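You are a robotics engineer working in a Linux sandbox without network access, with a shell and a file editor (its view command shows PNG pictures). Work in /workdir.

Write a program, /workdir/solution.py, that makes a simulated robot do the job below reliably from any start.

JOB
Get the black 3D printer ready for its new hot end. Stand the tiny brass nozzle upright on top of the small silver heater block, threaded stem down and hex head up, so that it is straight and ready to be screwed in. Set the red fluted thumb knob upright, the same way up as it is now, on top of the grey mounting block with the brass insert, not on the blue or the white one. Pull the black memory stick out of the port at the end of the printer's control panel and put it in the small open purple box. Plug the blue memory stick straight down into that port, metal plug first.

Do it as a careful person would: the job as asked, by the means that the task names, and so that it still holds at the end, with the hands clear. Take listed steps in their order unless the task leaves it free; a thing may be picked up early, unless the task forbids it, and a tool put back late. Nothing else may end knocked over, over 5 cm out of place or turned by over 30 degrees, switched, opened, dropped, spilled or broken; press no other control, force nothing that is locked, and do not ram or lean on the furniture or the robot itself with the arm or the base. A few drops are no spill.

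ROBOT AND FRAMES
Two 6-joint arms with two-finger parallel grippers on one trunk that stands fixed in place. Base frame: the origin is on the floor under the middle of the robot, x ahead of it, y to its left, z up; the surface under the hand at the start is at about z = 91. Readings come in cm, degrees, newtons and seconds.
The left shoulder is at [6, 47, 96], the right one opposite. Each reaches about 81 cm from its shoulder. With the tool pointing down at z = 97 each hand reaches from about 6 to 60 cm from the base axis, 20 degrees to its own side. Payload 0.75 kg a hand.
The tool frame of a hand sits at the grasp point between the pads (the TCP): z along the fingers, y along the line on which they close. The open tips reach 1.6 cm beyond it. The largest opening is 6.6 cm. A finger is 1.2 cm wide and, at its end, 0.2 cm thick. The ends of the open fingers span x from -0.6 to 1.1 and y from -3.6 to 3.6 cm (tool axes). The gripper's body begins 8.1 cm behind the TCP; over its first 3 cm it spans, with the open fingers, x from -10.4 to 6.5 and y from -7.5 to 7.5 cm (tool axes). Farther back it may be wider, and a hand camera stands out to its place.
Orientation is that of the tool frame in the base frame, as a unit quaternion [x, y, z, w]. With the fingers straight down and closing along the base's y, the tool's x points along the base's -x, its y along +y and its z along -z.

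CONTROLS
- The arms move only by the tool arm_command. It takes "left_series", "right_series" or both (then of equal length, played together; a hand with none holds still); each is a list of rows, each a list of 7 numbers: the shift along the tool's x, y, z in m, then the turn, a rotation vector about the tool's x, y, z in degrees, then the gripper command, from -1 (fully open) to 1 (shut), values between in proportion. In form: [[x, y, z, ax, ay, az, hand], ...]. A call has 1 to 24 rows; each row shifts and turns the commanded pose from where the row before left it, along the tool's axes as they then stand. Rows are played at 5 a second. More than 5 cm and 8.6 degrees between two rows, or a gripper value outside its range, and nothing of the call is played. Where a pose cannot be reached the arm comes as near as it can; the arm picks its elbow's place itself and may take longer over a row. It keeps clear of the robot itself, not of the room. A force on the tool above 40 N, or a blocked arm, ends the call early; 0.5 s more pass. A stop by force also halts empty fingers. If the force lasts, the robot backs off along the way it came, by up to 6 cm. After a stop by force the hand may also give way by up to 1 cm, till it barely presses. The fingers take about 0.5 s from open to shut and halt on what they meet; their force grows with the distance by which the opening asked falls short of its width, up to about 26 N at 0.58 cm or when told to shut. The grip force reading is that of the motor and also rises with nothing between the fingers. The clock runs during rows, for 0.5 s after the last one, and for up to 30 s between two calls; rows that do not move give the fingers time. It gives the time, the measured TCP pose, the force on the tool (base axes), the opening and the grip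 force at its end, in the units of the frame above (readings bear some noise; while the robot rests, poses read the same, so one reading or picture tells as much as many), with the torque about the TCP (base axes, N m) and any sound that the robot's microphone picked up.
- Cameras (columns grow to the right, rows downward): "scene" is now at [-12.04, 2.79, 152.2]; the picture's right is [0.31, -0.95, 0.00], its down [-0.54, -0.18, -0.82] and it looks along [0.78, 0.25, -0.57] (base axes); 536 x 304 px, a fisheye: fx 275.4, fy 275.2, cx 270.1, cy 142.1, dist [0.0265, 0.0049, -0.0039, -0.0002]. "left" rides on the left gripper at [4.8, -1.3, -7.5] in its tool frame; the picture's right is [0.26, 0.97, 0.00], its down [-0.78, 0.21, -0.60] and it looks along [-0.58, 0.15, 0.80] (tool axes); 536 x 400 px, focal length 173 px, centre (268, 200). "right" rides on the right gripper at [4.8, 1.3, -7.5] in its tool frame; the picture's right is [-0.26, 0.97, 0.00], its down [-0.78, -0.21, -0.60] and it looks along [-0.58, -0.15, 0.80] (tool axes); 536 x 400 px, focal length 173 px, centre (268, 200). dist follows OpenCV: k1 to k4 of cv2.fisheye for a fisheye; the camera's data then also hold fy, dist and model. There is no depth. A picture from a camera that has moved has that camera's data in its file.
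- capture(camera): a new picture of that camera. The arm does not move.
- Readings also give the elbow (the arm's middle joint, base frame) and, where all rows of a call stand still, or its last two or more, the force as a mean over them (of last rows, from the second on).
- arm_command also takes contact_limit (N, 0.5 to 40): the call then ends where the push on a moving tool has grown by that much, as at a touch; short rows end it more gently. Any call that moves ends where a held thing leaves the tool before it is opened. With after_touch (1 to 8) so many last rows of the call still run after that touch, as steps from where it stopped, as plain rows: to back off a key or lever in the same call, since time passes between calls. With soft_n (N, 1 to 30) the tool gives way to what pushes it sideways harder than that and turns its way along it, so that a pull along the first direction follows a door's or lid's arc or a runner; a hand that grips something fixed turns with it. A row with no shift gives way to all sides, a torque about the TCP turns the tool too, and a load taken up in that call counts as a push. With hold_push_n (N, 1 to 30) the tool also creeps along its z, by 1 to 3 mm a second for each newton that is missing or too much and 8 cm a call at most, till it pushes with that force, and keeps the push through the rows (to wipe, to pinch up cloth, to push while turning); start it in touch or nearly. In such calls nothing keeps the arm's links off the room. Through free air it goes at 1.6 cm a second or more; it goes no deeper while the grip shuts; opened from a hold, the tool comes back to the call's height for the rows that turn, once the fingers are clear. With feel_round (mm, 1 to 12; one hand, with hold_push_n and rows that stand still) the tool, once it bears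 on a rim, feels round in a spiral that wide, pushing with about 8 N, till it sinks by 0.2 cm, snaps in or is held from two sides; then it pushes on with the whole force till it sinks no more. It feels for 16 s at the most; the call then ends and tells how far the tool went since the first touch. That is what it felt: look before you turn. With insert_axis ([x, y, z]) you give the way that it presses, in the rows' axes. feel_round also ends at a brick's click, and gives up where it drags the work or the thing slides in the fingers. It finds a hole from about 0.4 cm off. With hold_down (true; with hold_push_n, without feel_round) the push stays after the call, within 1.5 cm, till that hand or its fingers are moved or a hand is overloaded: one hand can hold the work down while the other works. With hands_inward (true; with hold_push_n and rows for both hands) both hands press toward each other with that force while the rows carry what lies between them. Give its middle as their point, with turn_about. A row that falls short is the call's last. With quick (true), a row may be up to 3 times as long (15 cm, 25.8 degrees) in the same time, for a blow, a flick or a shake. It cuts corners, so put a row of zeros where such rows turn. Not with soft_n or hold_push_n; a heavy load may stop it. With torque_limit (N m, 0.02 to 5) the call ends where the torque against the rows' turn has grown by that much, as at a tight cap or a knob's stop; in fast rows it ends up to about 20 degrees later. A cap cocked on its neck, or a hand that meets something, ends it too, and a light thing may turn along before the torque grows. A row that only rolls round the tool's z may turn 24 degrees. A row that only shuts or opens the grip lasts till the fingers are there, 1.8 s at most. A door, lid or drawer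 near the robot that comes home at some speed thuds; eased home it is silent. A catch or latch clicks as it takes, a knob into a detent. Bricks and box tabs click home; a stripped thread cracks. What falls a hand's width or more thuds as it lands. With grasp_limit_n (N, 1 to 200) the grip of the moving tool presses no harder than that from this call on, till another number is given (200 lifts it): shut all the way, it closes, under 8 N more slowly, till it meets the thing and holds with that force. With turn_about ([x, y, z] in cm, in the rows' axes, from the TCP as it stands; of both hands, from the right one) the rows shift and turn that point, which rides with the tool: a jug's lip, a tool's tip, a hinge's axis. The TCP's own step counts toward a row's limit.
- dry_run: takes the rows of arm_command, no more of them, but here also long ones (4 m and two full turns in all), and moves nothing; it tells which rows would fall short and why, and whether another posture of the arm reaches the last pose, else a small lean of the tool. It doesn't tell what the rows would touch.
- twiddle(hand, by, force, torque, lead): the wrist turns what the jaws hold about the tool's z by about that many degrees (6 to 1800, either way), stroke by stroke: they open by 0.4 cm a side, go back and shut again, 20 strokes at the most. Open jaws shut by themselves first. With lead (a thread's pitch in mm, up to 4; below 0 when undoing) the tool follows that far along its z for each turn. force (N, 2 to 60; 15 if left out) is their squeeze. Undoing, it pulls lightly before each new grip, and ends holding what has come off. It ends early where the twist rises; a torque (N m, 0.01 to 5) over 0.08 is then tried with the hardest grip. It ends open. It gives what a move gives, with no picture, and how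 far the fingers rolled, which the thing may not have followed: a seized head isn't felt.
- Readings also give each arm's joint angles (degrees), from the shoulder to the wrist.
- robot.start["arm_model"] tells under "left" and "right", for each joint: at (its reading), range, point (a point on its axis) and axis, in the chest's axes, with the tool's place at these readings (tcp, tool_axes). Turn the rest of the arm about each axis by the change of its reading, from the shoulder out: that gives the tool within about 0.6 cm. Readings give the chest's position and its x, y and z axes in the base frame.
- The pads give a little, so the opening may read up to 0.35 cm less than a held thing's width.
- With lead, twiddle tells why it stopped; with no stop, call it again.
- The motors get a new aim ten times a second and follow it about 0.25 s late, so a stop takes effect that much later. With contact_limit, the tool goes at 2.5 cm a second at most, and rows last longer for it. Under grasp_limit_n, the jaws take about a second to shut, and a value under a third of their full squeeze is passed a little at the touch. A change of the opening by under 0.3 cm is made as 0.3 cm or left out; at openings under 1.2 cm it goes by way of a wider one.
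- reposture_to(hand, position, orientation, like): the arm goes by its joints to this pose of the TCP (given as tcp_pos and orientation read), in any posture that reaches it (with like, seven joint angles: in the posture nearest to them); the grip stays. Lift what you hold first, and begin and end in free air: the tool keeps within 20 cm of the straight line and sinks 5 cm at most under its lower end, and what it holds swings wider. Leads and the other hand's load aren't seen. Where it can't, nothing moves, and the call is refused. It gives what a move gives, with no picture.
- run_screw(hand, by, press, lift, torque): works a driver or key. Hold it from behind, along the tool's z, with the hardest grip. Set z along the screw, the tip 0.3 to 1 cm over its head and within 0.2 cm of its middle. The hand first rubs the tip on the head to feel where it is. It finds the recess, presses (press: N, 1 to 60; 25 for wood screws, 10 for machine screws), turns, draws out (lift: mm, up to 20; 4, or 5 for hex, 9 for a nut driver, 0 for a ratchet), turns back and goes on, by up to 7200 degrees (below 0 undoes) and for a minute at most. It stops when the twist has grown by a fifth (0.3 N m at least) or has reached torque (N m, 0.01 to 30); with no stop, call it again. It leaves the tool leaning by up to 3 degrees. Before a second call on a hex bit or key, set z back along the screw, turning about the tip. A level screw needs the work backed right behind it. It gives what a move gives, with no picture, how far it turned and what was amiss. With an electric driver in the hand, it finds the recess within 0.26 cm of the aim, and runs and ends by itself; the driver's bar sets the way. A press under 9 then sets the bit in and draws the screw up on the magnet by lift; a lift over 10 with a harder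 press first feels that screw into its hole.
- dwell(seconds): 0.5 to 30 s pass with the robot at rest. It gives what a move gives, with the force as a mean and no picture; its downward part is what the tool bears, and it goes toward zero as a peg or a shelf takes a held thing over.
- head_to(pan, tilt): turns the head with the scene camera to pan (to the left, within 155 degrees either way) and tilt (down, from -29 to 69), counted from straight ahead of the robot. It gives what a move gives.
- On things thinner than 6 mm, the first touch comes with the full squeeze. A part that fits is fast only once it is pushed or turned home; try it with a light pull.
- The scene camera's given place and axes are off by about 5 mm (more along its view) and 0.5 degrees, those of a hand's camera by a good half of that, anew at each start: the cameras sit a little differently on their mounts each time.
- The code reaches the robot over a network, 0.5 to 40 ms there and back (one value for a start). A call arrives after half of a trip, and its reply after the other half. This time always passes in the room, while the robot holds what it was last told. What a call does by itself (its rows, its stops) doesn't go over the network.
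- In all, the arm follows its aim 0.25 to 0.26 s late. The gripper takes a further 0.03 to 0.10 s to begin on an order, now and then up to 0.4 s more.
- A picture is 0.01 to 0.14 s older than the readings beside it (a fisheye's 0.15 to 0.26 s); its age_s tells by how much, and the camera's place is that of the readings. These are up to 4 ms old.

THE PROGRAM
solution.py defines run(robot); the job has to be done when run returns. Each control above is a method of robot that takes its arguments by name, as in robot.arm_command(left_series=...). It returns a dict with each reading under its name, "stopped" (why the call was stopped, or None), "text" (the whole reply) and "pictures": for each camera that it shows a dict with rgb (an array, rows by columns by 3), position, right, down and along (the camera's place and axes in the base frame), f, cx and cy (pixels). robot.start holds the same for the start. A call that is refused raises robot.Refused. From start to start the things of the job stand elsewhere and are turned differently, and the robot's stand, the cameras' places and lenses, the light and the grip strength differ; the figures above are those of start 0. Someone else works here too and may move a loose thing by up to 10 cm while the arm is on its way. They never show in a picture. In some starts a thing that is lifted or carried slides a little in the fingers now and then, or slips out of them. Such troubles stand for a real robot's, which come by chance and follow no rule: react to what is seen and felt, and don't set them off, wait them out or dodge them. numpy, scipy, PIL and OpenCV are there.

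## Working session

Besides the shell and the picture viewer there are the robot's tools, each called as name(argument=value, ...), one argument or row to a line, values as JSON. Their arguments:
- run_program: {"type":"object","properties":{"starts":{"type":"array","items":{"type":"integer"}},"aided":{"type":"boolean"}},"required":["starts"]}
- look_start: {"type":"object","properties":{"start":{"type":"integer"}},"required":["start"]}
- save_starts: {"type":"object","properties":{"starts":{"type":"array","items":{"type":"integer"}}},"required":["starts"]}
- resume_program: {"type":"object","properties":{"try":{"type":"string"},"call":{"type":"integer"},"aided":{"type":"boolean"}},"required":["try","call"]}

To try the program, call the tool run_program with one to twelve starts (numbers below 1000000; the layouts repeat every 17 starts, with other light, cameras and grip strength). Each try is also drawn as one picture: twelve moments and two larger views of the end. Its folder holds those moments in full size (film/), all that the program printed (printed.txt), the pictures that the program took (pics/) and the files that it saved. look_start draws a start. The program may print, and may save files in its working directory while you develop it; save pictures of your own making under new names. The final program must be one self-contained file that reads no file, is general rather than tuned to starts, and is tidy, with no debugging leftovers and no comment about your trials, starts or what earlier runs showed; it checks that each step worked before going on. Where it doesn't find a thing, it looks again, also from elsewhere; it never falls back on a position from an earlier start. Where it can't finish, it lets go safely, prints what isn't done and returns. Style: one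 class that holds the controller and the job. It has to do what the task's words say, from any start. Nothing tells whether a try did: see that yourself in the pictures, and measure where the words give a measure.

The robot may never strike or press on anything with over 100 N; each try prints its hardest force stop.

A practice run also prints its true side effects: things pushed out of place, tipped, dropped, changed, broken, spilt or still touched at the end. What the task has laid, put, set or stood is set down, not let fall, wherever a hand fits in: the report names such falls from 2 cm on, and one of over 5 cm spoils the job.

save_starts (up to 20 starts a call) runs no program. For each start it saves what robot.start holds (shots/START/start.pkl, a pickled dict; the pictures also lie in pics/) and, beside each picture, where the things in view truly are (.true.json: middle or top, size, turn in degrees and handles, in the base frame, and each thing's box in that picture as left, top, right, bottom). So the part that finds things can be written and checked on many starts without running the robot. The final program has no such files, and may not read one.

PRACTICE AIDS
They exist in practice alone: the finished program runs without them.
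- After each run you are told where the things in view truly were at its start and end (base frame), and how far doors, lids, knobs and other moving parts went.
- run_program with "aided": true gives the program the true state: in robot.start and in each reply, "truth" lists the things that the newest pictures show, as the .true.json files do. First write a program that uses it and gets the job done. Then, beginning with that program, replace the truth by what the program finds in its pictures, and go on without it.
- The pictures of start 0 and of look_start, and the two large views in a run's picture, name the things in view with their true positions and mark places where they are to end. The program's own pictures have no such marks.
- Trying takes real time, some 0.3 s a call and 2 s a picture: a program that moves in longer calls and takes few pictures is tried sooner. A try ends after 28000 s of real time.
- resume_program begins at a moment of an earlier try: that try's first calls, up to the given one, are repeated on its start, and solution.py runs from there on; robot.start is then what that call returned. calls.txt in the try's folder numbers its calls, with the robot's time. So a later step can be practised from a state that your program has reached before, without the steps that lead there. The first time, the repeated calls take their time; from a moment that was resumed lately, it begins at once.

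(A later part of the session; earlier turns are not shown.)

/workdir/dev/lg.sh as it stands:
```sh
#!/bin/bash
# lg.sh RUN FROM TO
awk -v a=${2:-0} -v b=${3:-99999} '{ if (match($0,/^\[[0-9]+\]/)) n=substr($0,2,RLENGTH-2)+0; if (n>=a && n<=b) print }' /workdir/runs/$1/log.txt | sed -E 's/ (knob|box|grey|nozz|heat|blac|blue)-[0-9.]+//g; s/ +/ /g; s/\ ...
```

run_program(
  starts=[11,9,50,14,7,8],
  aided=true,
)

```text
start 11: the program ran to its end; ended at 198 s after 105 calls; force stops 0; side effects: none; picture: runs/021_start11/film.png
truly, at the start (base frame, cm): heater block middle [60.7, -16.7, 91.5], turned 11.0 degrees; red fluted knob middle [57.5, 5.8, 92.0], turned 129.0 degrees; grey mounting block middle [64.4, -6.7, 92.0], turned 130.0 degrees; black memory stick middle [51.0, -24.6, 99.1], turned -180.0 degrees; purple project box middle [38.2, -32.4, 92.3], turned 82.0 degrees; blue memory stick middle [50.4, 7.1, 91.4], turned 70.0 degrees; printer one stick port top [51.0, -24.6, 96.5], turned 180.0 degrees; printer one front right levelling wheel middle [53.2, -40.3, 98.0], turned to 0.0 degrees (shut -180.0, open 180.0); ball bearing middle [63.0, 35.0, 91.3], turned 90.0 degrees; orange gearbox gear middle [63.0, 60.0, 91.6], turned 90.0 degrees
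truly, at the end (base frame, cm): brass nozzle middle [60.8, -16.6, 93.1], turned 131.0 degrees; heater block middle [60.7, -16.8, 91.5], turned 10.0 degrees; red fluted knob middle [57.5, 5.8, 92.0], turned 129.0 degrees; grey mounting block middle [64.4, -6.7, 92.0], turned 130.0 degrees; black memory stick middle [51.0, -24.6, 99.1], turned -180.0 degrees; purple project box middle [38.2, -32.4, 92.3], turned 82.0 degrees; blue memory stick middle [50.4, 7.1, 91.4], turned 70.0 degrees; printer one stick port top [51.0, -24.6, 96.5], turned 180.0 degrees; printer one stop button middle [58.5, -21.3, 94.1], slid to -0.0 (shut 0.0, open 0.2); printer one start button middle [62.5, -22.1, 94.7], slid to -0.0 (shut 0.0, open 0.2); printer one mode dial middle [68.0, -22.2, 95.5], turned to -0.0 degrees (shut 0.0, open 240.0); blue mounting block middle [76.0, -0.5, 92.0], turned 98.0 degrees; white mounting block middle [76.0, 6.0, 92.0], turned 106.0 degrees; printer one front left levelling wheel middle [78.8, -40.3, 98.0], turned to 0.0 degrees (shut -180.0, open 180.0); bed sponge middle [80.7, 10.5, 92.6]; printer one bed middle [66.0, -53.0, 100.1], slid to 0.0 (shut -9.0, open 7.0)
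truly, parts that move: printer one front right levelling wheel turns from -180 (shut) to 180 (open) degrees: 0 at the start, 0 to 0 on the way, 0 at the end; printer one mode dial turns from 0 (shut) to 240 (open) degrees: -0 at the start, -0 to -0 on the way, -0 at the end; printer one bed slides from -90 (shut) to 70 (open) mm: 0 at the start, 0 to 0 on the way, 0 at the end; printer one print head slides from -130 (shut) to 140 (open) mm: 0 at the start, 0 to 0 on the way, 0 at the end; printer one stop button slides from 0 (shut) to 2 (open) mm: -0 at the start, -0 to -0 on the way, -0 at the end; printer one start button slides from 0 (shut) to 2 (open) mm: -0 at the start, -0 to -0 on the way, -0 at the end; printer one power button slides from 0 (shut) to 2 (open) mm: -0 at the start, -0 to -0 on the way, -0 at the end; printer one back right levelling wheel turns from -180 (shut) to 180 (open) degrees: 0 at the start, 0 to 0 on the way, 0 at the end
True nozzle c[60.8, -16.6, 93.1] tilt 0 yaw 131.0 z[92.1, 94.1] heater c[60.7, -16.8, 91.5] tilt 0 yaw 10.0 z[91.0, 92.1]
calls 105 pics 26 clock 198 real 294 cpu 42

start 9: the program ran to its end; ended at 99 s after 63 calls; force stops 0; side effects: none; picture: runs/021_start9/film.png
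truly, at the start (base frame, cm): heater block middle [52.9, 7.7, 91.5], turned -17.0 degrees; red fluted knob middle [38.2, 11.8, 92.0], turned 120.0 degrees; grey mounting block middle [59.6, -0.5, 92.0], turned -6.0 degrees; black memory stick middle [51.0, -14.6, 99.1], turned -180.0 degrees; purple project box middle [38.9, -18.7, 92.3], turned -26.0 degrees; blue memory stick middle [50.4, 17.1, 91.4], turned 70.0 degrees; printer one stick port top [51.0, -14.6, 96.5], turned -180.0 degrees; printer one front right levelling wheel middle [53.2, -30.3, 98.0], turned to 0.0 degrees (shut -180.0, open 180.0)
truly, at the end (base frame, cm): brass nozzle middle [52.8, 7.8, 93.1], turned -145.0 degrees; heater block middle [52.9, 7.7, 91.5], turned -17.0 degrees; red fluted knob middle [38.2, 11.8, 92.0], turned 120.0 degrees; grey mounting block middle [59.6, -0.5, 92.0], turned -6.0 degrees; black memory stick middle [51.0, -14.6, 99.1], turned -180.0 degrees; purple project box middle [38.9, -18.7, 92.3], turned -26.0 degrees; blue memory stick middle [50.4, 17.1, 91.4], turned 70.0 degrees; printer one stick port top [51.0, -14.6, 96.5], turned -180.0 degrees; printer one stop button middle [58.5, -11.3, 94.1], slid to -0.0 (shut 0.0, open 0.2); printer one mode dial middle [68.0, -12.1, 95.5], turned to -0.0 degrees (shut 0.0, open 240.0); white mounting block middle [76.0, 16.0, 92.0], turned 106.0 degrees; bed sponge middle [80.7, 20.5, 92.6]; white fluted knob middle [75.2, 30.4, 92.4], turned 77.0 degrees; printer two power button middle [23.3, -77.0, 102.8], slid to -0.0 (shut 0.0, open 0.2); passed parts tray middle [74.0, 35.0, 92.7], turned 90.0 degrees; printer one back right levelling wheel middle [53.2, -55.7, 98.0], turned to 0.0 degrees (shut -180.0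, open 180.0)
truly, parts that move: printer one front right levelling wheel turns from -180 (shut) to 180 (open) degrees: 0 at the start, 0 to 0 on the way, 0 at the end; printer two power button slides from 0 (shut) to 2 (open) mm: -0 at the start, -0 to -0 on the way, -0 at the end; printer one back right levelling wheel turns from -180 (shut) to 180 (open) degrees: 0 at the start, 0 to 0 on the way, 0 at the end; printer two mode dial turns from 0 (shut) to 240 (open) degrees: -0 at the start, -0 to -0 on the way, -0 at the end; printer two start button slides from 0 (shut) to 2 (open) mm: -0 at the start, -0 to -0 on the way, -0 at the end; printer one mode dial turns from 0 (shut) to 240 (open) degrees: -0 at the start, -0 to -0 on the way, -0 at the end; printer one bed slides from -90 (shut) to 70 (open) mm: 0 at the start, 0 to 0 on the way, 0 at the end; printer one print head slides from -130 (shut) to 140 (open) mm: 0 at the start, 0 to 0 on the way, 0 at the end
True nozzle c[52.8, 7.8, 93.1] tilt 0 yaw -145.0 z[92.1, 94.1] heater c[52.9, 7.7, 91.5] tilt 0 yaw -17.0 z[91.0, 92.1]
calls 63 pics 19 clock 99 real 137 cpu 12

start 50: the program ran to its end; ended at 569 s after 216 calls; force stops 0; side effects: nozzle tipped; nozzle was dropped, not set down; picture: runs/021_start50/film.png
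truly, at the start (base frame, cm): heater block middle [47.6, 2.1, 91.5], turned -81.0 degrees; red fluted knob middle [36.6, 20.5, 92.0], turned -38.0 degrees; grey mounting block middle [64.4, 18.0, 92.0], turned -167.0 degrees; black memory stick middle [46.0, -9.6, 99.1], turned -180.0 degrees; purple project box middle [34.2, -11.5, 92.3], turned 43.0 degrees; blue memory stick middle [45.4, 22.1, 91.4], turned 70.0 degrees; printer one stick port top [46.0, -9.6, 96.5], turned 180.0 degrees; printer one back right levelling wheel middle [48.2, -50.7, 98.0], turned to 0.0 degrees (shut -180.0, open 180.0); printer two power button middle [18.3, -72.1, 102.8], slid to -0.0 (shut 0.0, open 0.2); printer one front right levelling wheel middle [48.2, -25.3, 98.0], turned to 0.0 degrees (shut -180.0, open 180.0); printer one print head middle [61.1, -36.9, 122.7], slid to 0.0 (shut -13.0, open 14.0); printer one bed middle [61.0, -38.0, 100.1], slid to 0.0 (shut -9.0, open 7.0); printer one gantry middle [67.9, -39.0, 123.1], slid to 16.0 (shut 0.0, open 36.0); printer two start button middle [-2.0, -72.6, 103.2], slid to -0.0 (shut 0.0, open 0.2)
truly, at the end (base frame, cm): heater block middle [47.6, 2.7, 91.5], turned -67.0 degrees; red fluted knob middle [36.6, 20.5, 92.0], turned -38.0 degrees; grey mounting block middle [64.4, 18.0, 92.0], turned -167.0 degrees; black memory stick middle [46.0, -9.6, 99.1], turned -180.0 degrees; purple project box middle [34.2, -11.5, 92.3], turned 43.0 degrees; blue memory stick middle [45.4, 22.1, 91.4], turned 70.0 degrees; printer one stick port top [46.0, -9.6, 96.5], turned 180.0 degrees; printer one front right levelling wheel middle [48.2, -25.3, 98.0], turned to 0.0 degrees (shut -180.0, open 180.0); printer one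 stop button middle [53.5, -6.3, 94.1], slid to -0.0 (shut 0.0, open 0.2); printer one start button middle [57.5, -7.1, 94.7], slid to -0.0 (shut 0.0, open 0.2); printer one mode dial middle [63.0, -7.2, 95.5], turned to -0.0 degrees (shut 0.0, open 240.0); printer one bed middle [61.0, -38.0, 100.1], slid to 0.0 (shut -9.0, open 7.0); printer one back right levelling wheel middle [48.2, -50.7, 98.0], turned to 0.0 degrees (shut -180.0, open 180.0); printer one print head middle [61.1, -36.9, 122.7], slid to 0.0 (shut -13.0, open 14.0); blank memory stick middle [58.0, 42.0, 93.6], turned 90.0 degrees
truly, parts that move: printer one back right levelling wheel turns from -180 (shut) to 180 (open) degrees: 0 at the start, 0 to 0 on the way, 0 at the end; printer two power button slides from 0 (shut) to 2 (open) mm: -0 at the start, -0 to -0 on the way, -0 at the end; printer one front right levelling wheel turns from -180 (shut) to 180 (open) degrees: 0 at the start, 0 to 0 on the way, 0 at the end; printer one print head slides from -130 (shut) to 140 (open) mm: 0 at the start, 0 to 0 on the way, 0 at the end; printer one bed slides from -90 (shut) to 70 (open) mm: 0 at the start, 0 to 0 on the way, 0 at the end; printer one gantry slides from 0 (shut) to 360 (open) mm: 160 at the start, 160 to 160 on the way, 160 at the end; printer two start button slides from 0 (shut) to 2 (open) mm: -0 at the start, -0 to -0 on the way, -0 at the end; printer two stop button slides from 0 (shut) to 2 (open) mm: -0 at the start, -0 to -0 on the way, -0 at the end
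Trouble: the fingers missed the nozzle.
Trouble: the nozzle slipped out of the fingers.
Trouble: the nozzle is nowhere to be seen.
False nozzle c[37.9, 46.7, 91.4] tilt 84 yaw -171.0 z[90.6, 92.1] heater c[47.6, 2.7, 91.5] tilt 0 yaw -67.0 z[91.0, 92.1]
calls 216 pics 61 clock 569 real 674 cpu 72

start 14: the program ran to its end; ended at 115 s after 69 calls; force stops 0; side effects: none; picture: runs/021_start14/film.png
truly, at the start (base frame, cm): brass nozzle middle [35.2, -6.1, 92.0], turned 133.0 degrees; heater block middle [60.7, -19.8, 91.5], turned -120.0 degrees; red fluted knob middle [36.4, -13.9, 92.0], turned 28.0 degrees; grey mounting block middle [59.4, -14.0, 92.0], turned -120.0 degrees; black memory stick middle [46.0, -29.6, 99.1], turned -180.0 degrees; purple project box middle [41.1, -23.8, 92.3], turned 134.0 degrees; blue memory stick middle [45.4, 2.1, 91.4], turned 70.0 degrees; printer one stick port top [46.0, -29.6, 96.5], turned -180.0 degrees; printer one front right levelling wheel middle [48.2, -45.3, 98.0], turned to 0.0 degrees (shut -180.0, open 180.0); printer one stop button middle [53.5, -26.3, 94.1], slid to -0.0 (shut 0.0, open 0.2); orange gearbox gear middle [58.0, 55.0, 91.6], turned 90.0 degrees; printer one mode dial middle [63.0, -27.1, 95.5], turned to -0.0 degrees (shut 0.0, open 240.0); blue gearbox gear middle [58.0, 63.0, 91.6], turned 90.0 degrees; ball bearing middle [58.0, 30.0, 91.3], turned 90.0 degrees; printer one print head middle [61.1, -56.8, 122.7], slid to 0.0 (shut -13.0, open 14.0); blank memory stick middle [58.0, 22.0, 93.6], turned 90.0 degrees
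truly, at the end (base frame, cm): brass nozzle middle [60.6, -19.8, 93.1], turned 70.0 degrees; heater block middle [60.7, -19.8, 91.5], turned -120.0 degrees; red fluted knob middle [36.4, -13.9, 92.0], turned 28.0 degrees; grey mounting block middle [59.4, -14.0, 92.0], turned -120.0 degrees; black memory stick middle [46.0, -29.6, 99.1], turned -180.0 degrees; purple project box middle [41.1, -23.8, 92.3], turned 134.0 degrees; blue memory stick middle [45.4, 2.1, 91.4], turned 70.0 degrees; printer one stick port top [46.0, -29.6, 96.5], turned -180.0 degrees; printer one mode dial middle [63.0, -27.1, 95.5], turned to -0.0 degrees (shut 0.0, open 240.0); printer one start button middle [57.5, -27.1, 94.7], slid to -0.0 (shut 0.0, open 0.2); printer one stop button middle [53.5, -26.3, 94.1], slid to -0.0 (shut 0.0, open 0.2); blue mounting block middle [71.0, -5.5, 92.0], turned 98.0 degrees; white mounting block middle [71.0, 1.0, 92.0], turned 106.0 degrees; printer one front right levelling wheel middle [48.2, -45.3, 98.0], turned to 0.0 degrees (shut -180.0, open 180.0); printer one front left levelling wheel middle [73.8, -45.3, 98.0], turned to 0.0 degrees (shut -180.0, open 180.0); bed sponge middle [75.7, 5.5, 92.6]
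truly, parts that move: printer one front right levelling wheel turns from -180 (shut) to 180 (open) degrees: 0 at the start, 0 to 0 on the way, 0 at the end; printer one stop button slides from 0 (shut) to 2 (open) mm: -0 at the start, -0 to -0 on the way, -0 at the end; printer one mode dial turns from 0 (shut) to 240 (open) degrees: -0 at the start, -0 to -0 on the way, -0 at the end; printer one print head slides from -130 (shut) to 140 (open) mm: 0 at the start, 0 to 0 on the way, 0 at the end; printer one bed slides from -90 (shut) to 70 (open) mm: 0 at the start, 0 to 0 on the way, 0 at the end; printer one front left levelling wheel turns from -180 (shut) to 180 (open) degrees: 0 at the start, 0 to 0 on the way, 0 at the end; printer one start button slides from 0 (shut) to 2 (open) mm: -0 at the start, -0 to -0 on the way, -0 at the end; printer one power button slides from 0 (shut) to 2 (open) mm: -0 at the start, -0 to -0 on the way, -0 at the end
True nozzle c[60.6, -19.8, 93.1] tilt 0 yaw 70.0 z[92.1, 94.1] heater c[60.7, -19.8, 91.5] tilt 0 yaw -120.0 z[91.0, 92.1]
calls 69 pics 22 clock 115 real 171 cpu 18

start 7: the program ran to its end; ended at 104 s after 58 calls; force stops 0; side effects: none; picture: runs/021_start7/film.png
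truly, at the start (base frame, cm): heater block middle [55.7, 8.5, 91.5], turned -149.0 degrees; red fluted knob middle [43.7, 27.2, 92.0], turned -85.0 degrees; grey mounting block middle [61.0, 16.1, 92.0], turned -140.0 degrees; black memory stick middle [46.0, -9.6, 99.1], turned -180.0 degrees; purple project box middle [32.3, -2.1, 92.3], turned -134.0 degrees; blue memory stick middle [45.4, 22.1, 91.4], turned 70.0 degrees; printer one stick port top [46.0, -9.6, 96.5], turned 180.0 degrees; printer one back right levelling wheel middle [48.2, -50.7, 98.0], turned to 0.0 degrees (shut -180.0, open 180.0); printer two power button middle [18.3, -72.1, 102.8], slid to -0.0 (shut 0.0, open 0.2); printer one print head middle [61.1, -36.9, 122.7], slid to 0.0 (shut -13.0, open 14.0); printer one front right levelling wheel middle [48.2, -25.3, 98.0], turned to 0.0 degrees (shut -180.0, open 180.0); printer one bed middle [61.0, -38.0, 100.1], slid to 0.0 (shut -9.0, open 7.0); printer one gantry middle [67.9, -39.0, 123.1], slid to 16.0 (shut 0.0, open 36.0); printer two start button middle [-2.0, -72.6, 103.2], slid to -0.0 (shut 0.0, open 0.2); blank memory stick middle [58.0, 42.0, 93.6], turned 90.0 degrees
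truly, at the end (base frame, cm): brass nozzle middle [55.8, 8.5, 93.1], turned 52.0 degrees; heater block middle [55.8, 8.6, 91.5], turned -148.0 degrees; red fluted knob middle [43.7, 27.2, 92.0], turned -85.0 degrees; grey mounting block middle [61.0, 16.1, 92.0], turned -140.0 degrees; black memory stick middle [46.0, -9.6, 99.1], turned -180.0 degrees; purple project box middle [32.3, -2.1, 92.3], turned -134.0 degrees; blue memory stick middle [45.4, 22.1, 91.4], turned 70.0 degrees; printer one stick port top [46.0, -9.6, 96.5], turned 180.0 degrees; printer one stop button middle [53.5, -6.3, 94.1], slid to -0.0 (shut 0.0, open 0.2); printer one start button middle [57.5, -7.1, 94.7], slid to -0.0 (shut 0.0, open 0.2); blue mounting block middle [71.0, 14.5, 92.0], turned 98.0 degrees; printer one mode dial middle [63.0, -7.2, 95.5], turned to -0.0 degrees (shut 0.0, open 240.0); white mounting block middle [71.0, 21.0, 92.0], turned 106.0 degrees; bed sponge middle [75.7, 25.5, 92.6]; printer one power button middle [77.8, -6.6, 94.3], slid to -0.0 (shut 0.0, open 0.2); printer two power button middle [18.3, -72.1, 102.8], slid to -0.0 (shut 0.0, open 0.2)
truly, parts that move: printer one back right levelling wheel turns from -180 (shut) to 180 (open) degrees: 0 at the start, 0 to 0 on the way, 0 at the end; printer two power button slides from 0 (shut) to 2 (open) mm: -0 at the start, -0 to -0 on the way, -0 at the end; printer one print head slides from -130 (shut) to 140 (open) mm: 0 at the start, 0 to 0 on the way, 0 at the end; printer one front right levelling wheel turns from -180 (shut) to 180 (open) degrees: 0 at the start, 0 to 0 on the way, 0 at the end; printer one bed slides from -90 (shut) to 70 (open) mm: 0 at the start, 0 to 0 on the way, 0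 at the end; printer one gantry slides from 0 (shut) to 360 (open) mm: 160 at the start, 160 to 160 on the way, 160 at the end; printer two start button slides from 0 (shut) to 2 (open) mm: -0 at the start, -0 to -0 on the way, -0 at the end; printer two stop button slides from 0 (shut) to 2 (open) mm: -0 at the start, -0 to -0 on the way, -0 at the end
True nozzle c[55.8, 8.5, 93.1] tilt 0 yaw 52.0 z[92.1, 94.1] heater c[55.8, 8.6, 91.5] tilt 0 yaw -148.0 z[91.0, 92.1]
calls 58 pics 20 clock 104 real 158 cpu 18

start 8: the program ran to its end; ended at 113 s after 67 calls; force stops 0; side effects: none; picture: runs/021_start8/film.png
truly, at the start (base frame, cm): brass nozzle middle [38.4, 2.4, 92.0], turned 74.0 degrees; heater block middle [50.1, 13.0, 91.5], turned 78.0 degrees; red fluted knob middle [35.3, 25.4, 92.0], turned 14.0 degrees; grey mounting block middle [55.0, 10.5, 92.0], turned 92.0 degrees; black memory stick middle [46.0, -9.6, 99.1], turned -180.0 degrees; purple project box middle [39.2, -5.4, 92.3], turned -178.0 degrees; blue memory stick middle [45.4, 22.1, 91.4], turned 70.0 degrees; printer one stick port top [46.0, -9.6, 96.5], turned 180.0 degrees; printer one back right levelling wheel middle [48.2, -50.7, 98.0], turned to 0.0 degrees (shut -180.0, open 180.0); printer two power button middle [18.3, -72.1, 102.8], slid to -0.0 (shut 0.0, open 0.2); printer one front right levelling wheel middle [48.2, -25.3, 98.0], turned to 0.0 degrees (shut -180.0, open 180.0); printer one print head middle [61.1, -36.9, 122.7], slid to 0.0 (shut -13.0, open 14.0); printer one bed middle [61.0, -38.0, 100.1], slid to 0.0 (shut -9.0, open 7.0); printer one gantry middle [67.9, -39.0, 123.1], slid to 16.0 (shut 0.0, open 36.0); blank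 memory stick middle [58.0, 42.0, 93.6], turned 90.0 degrees
truly, at the end (base frame, cm): brass nozzle middle [50.2, 12.9, 93.1], turned 69.0 degrees; heater block middle [50.1, 13.0, 91.5], turned 78.0 degrees; red fluted knob middle [35.3, 25.4, 92.0], turned 14.0 degrees; grey mounting block middle [55.0, 10.5, 92.0], turned 92.0 degrees; black memory stick middle [46.0, -9.6, 99.1], turned -180.0 degrees; purple project box middle [39.2, -5.4, 92.3], turned -178.0 degrees; blue memory stick middle [45.4, 22.1, 91.4], turned 70.0 degrees; printer one stick port top [46.0, -9.6, 96.5], turned 180.0 degrees; blue mounting block middle [71.0, 14.5, 92.0], turned 98.0 degrees; white mounting block middle [71.0, 21.0, 92.0], turned 106.0 degrees; printer one mode dial middle [63.0, -7.2, 95.5], turned to -0.0 degrees (shut 0.0, open 240.0); bed sponge middle [75.7, 25.5, 92.6]; printer two power button middle [18.3, -72.1, 102.8], slid to -0.0 (shut 0.0, open 0.2); printer one back right levelling wheel middle [48.2, -50.7, 98.0], turned to 0.0 degrees (shut -180.0, open 180.0); blank memory stick middle [58.0, 42.0, 93.6], turned 90.0 degrees; white fluted knob middle [70.2, 35.4, 92.4], turned 77.0 degrees
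truly, parts that move: printer one back right levelling wheel turns from -180 (shut) to 180 (open) degrees: 0 at the start, 0 to 0 on the way, 0 at the end; printer two power button slides from 0 (shut) to 2 (open) mm: -0 at the start, -0 to -0 on the way, -0 at the end; printer one front right levelling wheel turns from -180 (shut) to 180 (open) degrees: 0 at the start, 0 to 0 on the way, 0 at the end; printer one print head slides from -130 (shut) to 140 (open) mm: 0 at the start, 0 to 0 on the way, 0 at the end; printer one bed slides from -90 (shut) to 70 (open) mm: 0 at the start, 0 to 0 on the way, 0 at the end; printer one gantry slides from 0 (shut) to 360 (open) mm: 160 at the start, 160 to 160 on the way, 160 at the end; printer two mode dial turns from 0 (shut) to 240 (open) degrees: -0 at the start, -0 to -0 on the way, -0 at the end; printer two start button slides from 0 (shut) to 2 (open) mm: -0 at the start, -0 to -0 on the way, -0 at the end
True nozzle c[50.2, 12.9, 93.1] tilt 0 yaw 69.0 z[92.1, 94.1] heater c[50.1, 13.0, 91.5] tilt 0 yaw 78.0 z[91.0, 92.1]
calls 67 pics 22 clock 112 real 168 cpu 19
```

```bash
cd /workdir; W=210 bash dev/lg.sh 021_start50 36 110 | grep -v "^\[[0-9]*\] view" | head -70; grep -n "slid\|left the\|slip" runs/021_start50/calls.txt | head
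```

```text
[38] settled [-0.05 0.11 -0.8 0.67 0.93 0.44] tip [46.32 0.75 93.66] F [2.5, -3.0, 4.9] w 0.67
[39] sank 0.45 of 0.70 tip [46.29 0.76 93.21] F [-4.4, 5.7, 2.2] w 0.67 None
[40] sank 0.27 of 0.20 tip [46.29 0.75 92.94] F [-16.9, 22.0, -3.8] w 0.67 None
[41] sank -0.00 of 0.20 tip [46.3 0.75 92.94] F [-0.7, 1.0, 6.1] w 0.67 None
[41] lowered nozzle c[46.7, 0.8, 93.1] tilt 1 yaw 17.0 z[92.1, 94.1]
[44] DROPPED nozzle c[49.2, 0.8, 91.4] tilt 84 yaw 100.0 z[90.6, 92.1] heater c[47.6, 2.2, 91.5] tilt 0 yaw -81.0 z[91.0, 92.1]
[44] == stands nozzle False nozzle c[49.2, 0.8, 91.4] tilt 84 yaw 100.0 z[90.6, 92.1]
[44] ==== stand
[44] plan nozzle left 12.3 z [0.44 -0.02 -0.9] xz 0.4 -> [-0.32 -0.3 -0.9]
[44] plan nozzle left 12.5 z [0.44 -0.02 -0.9] xz 0.4 -> [-0.02 -0.44 -0.9]
[44] plan nozzle left 12.3 z [0.44 -0.02 -0.9] xz 0.4 -> [0.44 -0.02 -0.9]
[44] plan nozzle left 11.9 z [0.44 -0.02 -0.9] xz 0.4 -> [0.32 0.3 -0.9]
[44] plan nozzle left 11.7 z [0.44 -0.02 -0.9] xz 0.4 -> [0.02 0.44 -0.9]
[44] plan nozzle left 11.6 z [0.44 -0.02 -0.9] xz 0.4 -> [-0.44 0.02 -0.9]
[44] plan nozzle left 11.9 z [0.44 -0.02 -0.9] xz 0.4 -> [-0.32 -0.3 -0.9]
[44] plan nozzle left 12.4 z [0.44 -0.02 -0.9] xz 0.4 -> [-0.02 -0.44 -0.9]
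[51] glided [-0.17 -0.15 0.58 -0.21 -0.17 -0.11] tip [47.53 1. 99.56] F [0.7, 0.0, -8.3] w 1.98 
[51] PRINT Trouble: the fingers missed the nozzle.
[51] File "solution.py", line 1693, in stand
 arm = self.holder(thing) or self.fetch(thing, grips_of(thing.name), lambda: self.goals_on(stand, goals),
 ~~~~~~~~~~^^^^^^^^^^^^^^^^^^^^^^^^^^^^^^^^^^^^^^^^^^^^^^^^^^^^^^^^^^^^^^^^^^
 self.arms.values())
 ^^^^^^^^^^^^^^^^^^^
 File "solution.py", line 1483, in fetch
 self.grasp(arm, thing, place.pose, plan.grip, plan.width)
 ~~~~~~~~~~^^^^^^^^^^^^^^^^^^^^^^^^^^^^^^^^^^^^^^^^^^^^^^^
 File "solution.py", line 1548, in grasp
 raise RuntimeError(f"the fingers missed the {thing.name}")
RuntimeError: the fingers missed the nozzle

[51] find nozzle 0.50
[53] == stands nozzle False nozzle c[49.2, 0.8, 91.4] tilt 84 yaw 100.0 z[90.6, 92.1]
[53] ==== stand
[53] plan nozzle right 7.5 z [0.64 -0.02 -0.77] xz -0.6 -> [0.47 0.44 -0.77]
[53] plan nozzle right 9.8 z [0.64 -0.02 -0.77] xz -0.6 -> [0.02 0.64 -0.77]
[53] plan nozzle left 6.8 z [0.64 -0.02 -0.77] xz -0.6 -> [-0.47 -0.44 -0.77]
[53] plan nozzle left 6.9 z [0.64 -0.02 -0.77] xz -0.6 -> [0.64 -0.02 -0.77]
[53] plan nozzle left 7.0 z [0.64 -0.02 -0.77] xz -0.6 -> [0.47 0.44 -0.77]
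[53] plan nozzle right 7.4 z [0.64 -0.02 -0.77] xz -0.6 -> [0.02 0.64 -0.77]
[53] plan nozzle left 7.9 z [0.54 -0.02 -0.84] xz -0.5 -> [-0.54 0.02 -0.84]
[53] plan nozzle left 6.9 z [0.64 -0.02 -0.77] xz -0.6 -> [-0.47 -0.44 -0.77]
[53] plan nozzle left 6.7 z [0.64 -0.02 -0.77] xz -0.6 -> [-0.02 -0.64 -0.77]
[53] ==== dislodge nozzle c[49.2, 0.8, 91.4] tilt 84 yaw 100.0 z[90.6, 92.1] heater c[47.6, 2.2, 91.5] tilt 0 yaw -81.0 z[91.0, 92.1]
[58] settled [-0. -0. -0.44 0.24 0.56 -0.] tip [47.61 -0.69 91.86] F [-3.5, 5.2, 3.0] w 0.00
[59] sank 0.11 of 0.19 tip [47.57 -0.65 91.75] F [4.7, -4.9, 5.9] w 0.00 None
[60] sank 0.36 of 0.33 tip [47.48 -0.67 91.39] F [-4.5, 5.5, 2.2] w 0.00 None
[61] sank 0.07 of 0.40 tip [47.48 -0.65 91.32] F [-8.1, 9.9, 3.5] w 0.00 None
[62] glided [0.15 0.13 0.09 0.29 -0.06 -0.04] tip [50.52 1.75 91.33] F [-13.2, 11.5, 1.8] w 0.00 
[63] dislodged True nozzle c[50.9, 3.0, 91.4] tilt 84 yaw 114.0 z[90.6, 92.1] heater c[47.6, 2.7, 91.5] tilt 0 yaw -67.0 z[91.0, 92.1]
[63] find nozzle 0.00
[65] plan nozzle right 5.6 z [0.63 0.12 -0.77] xz -0.6 -> [0.36 0.53 -0.77]
[65] plan nozzle left 3.9 z [0.63 0.12 -0.77] xz -0.6 -> [-0.36 -0.53 -0.77]
[65] plan nozzle left 4.2 z [0.63 0.12 -0.77] xz -0.6 -> [0.63 0.12 -0.77]
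[65] plan nozzle left 4.3 z [0.63 0.12 -0.77] xz -0.6 -> [0.36 0.53 -0.77]
[65] plan nozzle right 4.4 z [0.72 0.14 -0.68] xz -0.7 -> [-0.14 0.72 -0.68]
[65] plan nozzle left 4.3 z [0.63 0.12 -0.77] xz -0.6 -> [-0.63 -0.12 -0.77]
[65] plan nozzle left 4.1 z [0.63 0.12 -0.77] xz -0.6 -> [-0.36 -0.53 -0.77]
[65] plan nozzle left 3.8 z [0.63 0.12 -0.77] xz -0.6 -> [0.12 -0.63 -0.77]
[71] settled [-0.13 -0. -0.75 0.58 0.5 -0.09] tip [51.1 3.19 92.3] F [-16.4, 24.2, -1.5] w 1.94
[72] sank 0.44 of 0.50 tip [51.2 3.12 91.86] F [-17.2, 27.3, -3.9] w 1.94 None
[73] sank 0.27 of 0.31 tip [51.23 3.19 91.59] F [-12.2, 16.8, -0.2] w 1.94 None
[76] STOP stopped in row 13 (left hand): the held thing left the tool; the commanded pose is now the measured one clock: 153.1
[76] PRINT Trouble: the nozzle slipped out of the fingers.
[76] ^^^^^^
 File "solution.py", line 1581, in hover
 self.travel(arm, above(arm, way.goal @ way.grip, HOVER))
 ~~~~~~~~~~~^^^^^^^^^^^^^^^^^^^^^^^^^^^^^^^^^^^^^^^^^^^^^
 File "solution.py", line 1959, in g
 r = f(self, *a, **k)
 File "solution.py", line 1309, in travel
```

```bash
cd /workdir; grep -l "left the tool\|slipped" runs/*/log.txt runs/*/printed.txt 2>/dev/null | xargs -n1 dirname | sort -u; echo; for r in 014 017 018 019; do cat runs/${r}_*/printed.txt | grep Trouble | sort | uniq -c; echo; done; W=230 bash dev/lg.sh 021_start50 66 77 | head -30; sed -n 72,78p runs/021_start50/calls.txt | cut -c1-250
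```

```text
runs/018_start50
runs/020_start9
runs/021_start50

      1 Trouble: the fingers missed the black stick.
      4 Trouble: the plug does not go into the port.

      1 Trouble: the arm met something.
      1 Trouble: the fingers missed the blue stick.
      1 Trouble: the fingers missed the nozzle.

      1 Trouble: the fingers missed the blue stick.
      1 Trouble: the knob slipped out of the fingers.
      2 Trouble: the nozzle cannot be brought to its place as it is held.

      2 Trouble: the nozzle cannot be reached.

[68] view left F prin*1.00[-0.59 -0.06] grey*0.79[-0.56 0.05 0.01] nozz*0.94[-0.61 0.05 -0.02]
[70] view left F prin*1.00[-0.62 -0.05] nozz*0.94[-0.61 0.04 -0.02]
[71] settled [-0.13 -0. -0.75 0.58 0.5 -0.09] tip [51.1 3.19 92.3] F [-16.4, 24.2, -1.5] w 1.94
[72] sank 0.44 of 0.50 tip [51.2 3.12 91.86] F [-17.2, 27.3, -3.9] w 1.94 None
[73] sank 0.27 of 0.31 tip [51.23 3.19 91.59] F [-12.2, 16.8, -0.2] w 1.94 None
[76] STOP stopped in row 13 (left hand): the held thing left the tool; the commanded pose is now the measured one clock: 153.1
[76] PRINT Trouble: the nozzle slipped out of the fingers.
[76] ^^^^^^
 File "solution.py", line 1581, in hover
 self.travel(arm, above(arm, way.goal @ way.grip, HOVER))
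 ~~~~~~~~~~~^^^^^^^^^^^^^^^^^^^^^^^^^^^^^^^^^^^^^^^^^^^^^
 File "solution.py", line 1959, in g
 r = f(self, *a, **k)
 File "solution.py", line 1309, in travel
 if self.follow(arm, way):
 ~~~~~~~~~~~^^^^^^^^^^
 File "solution.py", line 1202, in follow
 stopped = self.send(arm, self.rows_for(arm, path, pace))
 File "solution.py", line 1190, in send
 reply = self.note(self.robot.arm_command(**series))
 File "solution.py", line 957, in note
 raise RuntimeError(f"the {thing.name} slipped out of the fingers")
RuntimeError: the nozzle slipped out of the fingers

[76] ==== unload
[76] find nozzle 0.00
72 144.3 s arm_command
73 145.5 s arm_command
74 146.8 s arm_command
75 149.4 s arm_command
76 153.1 s arm_command
77 154.8 s arm_command
78 154.8 s capture
```

```bash
cd /workdir; W=230 bash dev/lg.sh 018_start50 0 400 | grep -n -B12 -A25 "left the tool" | grep -v "File\|~~\|\^^" | cut -c1-230 | head -50; W=200 bash dev/lg.sh 021_start50 77 220 | grep -v "^ \|settled\|plan" | cut -c1-170 | head -20
```

```text
75-[95] load False slid [0. 0. 0. -0. -0. 0.] err [-0.37 -0.11 0.53] tilt 20.3 19
76-[95] view left prin-0.90 box*0.82[-0.44 -0.1 0.02] nozz*0.93[-0.4 0.04 0.04] heat*0.74[-0.37 0.01 0.]
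77-[98] view right prin*0.90[-0.36 -0.06] box*0.85[-0.39 -0.08 0.03] blue*0.84[-0.4 0.11 0.07] grey*0.40[-0.17 0.3 0.] nozz*0.93[-0.38 0.06 0.03] heat*0.74[-0.35 0.03 0.]
78-[101] load False slid [0. 0. 0. -0. -0. 0.] err [-0.47 0.11 0.54] tilt 1.0 1
79-[101] view left prin*0.90[-0.37 -0.06] nozz*0.94[-0.38 0.07 0.03] heat*0.74[-0.35 0.03 0.]
80-[105] view right prin*0.90[-0.33 -0.05] nozz*0.94[-0.35 0.06 0.02] heat*0.74[-0.32 0.03 -0.]
81-[109] load True slid [0.41 0.02 0.71 -0.19 6.69 0.09] err [-0.33 -0.08 -0.02] tilt 27.4 23
82-[109] view left prin*0.90[-0.34 -0.04] blue*0.84[-0.4 0.1 0.06] nozz*0.94[-0.36 0.06 0.02]
83-[113] view right F prin-0.90 blue*0.84[-0.41 0.09 0.07] nozz*0.94[-0.37 0.05 0.01] heat*0.77[-0.34 0.02 0.]
84-[116] load True slid [-0.03 0.02 -0. -0.15 -0.62 0.1] err [-0.27 0.08 -0.03] tilt 26.7 23
85-[116] view left prin*0.90[-0.37 -0.05] nozz*0.94[-0.37 0.04 0.01] heat*0.77[-0.34 0.02 0.]
86-[120] view right F prin-0.90 blue*0.84[-0.42 0.07 0.07] grey*0.43[-0.32 0.2 0.]
87:[123] STOP stopped in row 13 (left hand): the held thing left the tool; the commanded pose is now the measured one clock: 280.9
88-[123] PRINT Trouble: the knob slipped out of the fingers.
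91- self.travel(arm, joints)
94- r = f(self, *a, **k)
96- if self.follow(arm, way):
99- stopped = self.send(arm, self.rows_for(arm, path, pace))
101- reply = self.note(self.robot.arm_command(**series))
103- raise RuntimeError(f"the {thing.name} slipped out of the fingers")
104-RuntimeError: the knob slipped out of the fingers
105-
106-[123] find knob 0.00
107-[125] view left F prin*0.90[-0.38 -0.05] knob*0.89[-0.39 -0.02 -0.] blue*0.84[-0.42 0.07 0.07] heat*0.77[-0.35 0.01 0.]
108-[125] == stands knob False knob c[31.4, 23.2, 92.0] tilt 0 yaw 2.0 z[91.0, 93.0]
109-[125] ==== stand
110-[125] find grey block 0.43
111-[127] view left prin-0.90 grey*0.61[-0.4 0.12 0.01]
112-[129] view left prin-0.90
[78] view left prin*1.00[-0.63 -0.04] box*0.76[-0.58 -0.07 0.01] blue*0.75[-0.56 0.03 0.04] grey*0.79[-0.58 0.03 0.] heat*0.71[-0.56 0.05 0.05]
[80] view left prin-1.00 knob*0.91[-0.58 0.02 0.01] blue*0.75[-0.56 0.03 0.04] grey*0.79[-0.58 0.02 0.] heat*0.73[-0.53 0.04 0.05]
[82] view scene prin*1.00[-0.59 -0.04] knob*0.91[-0.55 0.04 0.01] box*0.76[-0.54 -0.06 0.01] blue*0.75[-0.53 0.05 0.04] grey*0.79[-0.54 0.04 0.] heat*0.73[-0.49 0.07 0.05
[84] view left prin*1.00[-0.58 -0.04] box*0.82[-0.54 -0.07 0.01] heat*0.77[-0.48 0.06 0.05]
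[87] view right prin*1.00[-0.58 -0.05] knob*0.91[-0.54 0.02 0.01] grey*0.79[-0.53 0.03 0.] heat*0.77[-0.49 0.05 0.04]
[90] view left prin*1.00[-0.59 -0.05] box*0.82[-0.54 -0.08 0.02] grey*0.79[-0.54 0.02 0.] heat*0.77[-0.48 0.04 0.04]
[93] view right prin*1.00[-0.53 -0.02] box*0.85[-0.48 -0.03 0.02] blue*0.75[-0.51 0.05 0.04] grey*0.79[-0.51 0.07 0.] heat*0.77[-0.44 0.07 0.04]
[96] view left prin*1.00[-0.52 -0.01] grey*0.79[-0.51 0.08 0.]
[101] view right prin*1.00[-0.46 0.02] grey*0.79[-0.47 0.12 0.] heat*0.77[-0.4 0.09 0.04]
[105] view left F prin*1.00[-0.46 0.02] knob*0.91[-0.48 0.05 0.01] blue*0.80[-0.47 0.07 0.05] heat*0.77[-0.4 0.09 0.04]
[108] view right F prin-1.00 knob*0.91[-0.5 0.03 0.02] blue*0.80[-0.49 0.05 0.05] heat*0.77[-0.43 0.07 0.04]
[112] view left prin*1.00[-0.49 -0.01] grey*0.79[-0.48 0.09 0.] heat*0.77[-0.42 0.06 0.04]
[116] view right F prin-1.00 blue*0.82[-0.48 0.05 0.05] grey*0.79[-0.48 0.09 0.]
[121] view left prin*1.00[-0.5 -0.01] box*0.88[-0.43 -0.04 0.03]
[125] view right prin-1.00 box*0.88[-0.45 -0.07 0.03] grey*0.79[-0.51 0.04 0.01] heat*0.77[-0.44 0.01 0.03]
[129] view left prin*1.00[-0.53 -0.06] box*0.88[-0.46 -0.08 0.03] grey*0.79[-0.51 0.03 0.01] heat*0.77[-0.45 -0. 0.03]
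[132] view right prin*1.00[-0.53 -0.06] knob*0.91[-0.52 -0.04 0.01] grey*0.79[-0.51 0.02 0.] heat*0.77[-0.45 -0. 0.03]
[135] view left prin*1.00[-0.53 -0.06] knob*0.91[-0.53 -0.04 0.02] box*0.88[-0.45 -0.08 0.03] blue*0.82[-0.5 -0.02 0.04] heat*0.77[-0.45 -0. 0.03]
[139] view right F prin*1.00[-0.53 -0.06] knob*0.91[-0.53 -0.04 0.01] blue*0.82[-0.5 -0.03 0.05] heat*0.77[-0.45 -0.01 0.03]
[143] view left prin*1.00[-0.53 -0.06] grey*0.79[-0.51 0.02 0.]
```

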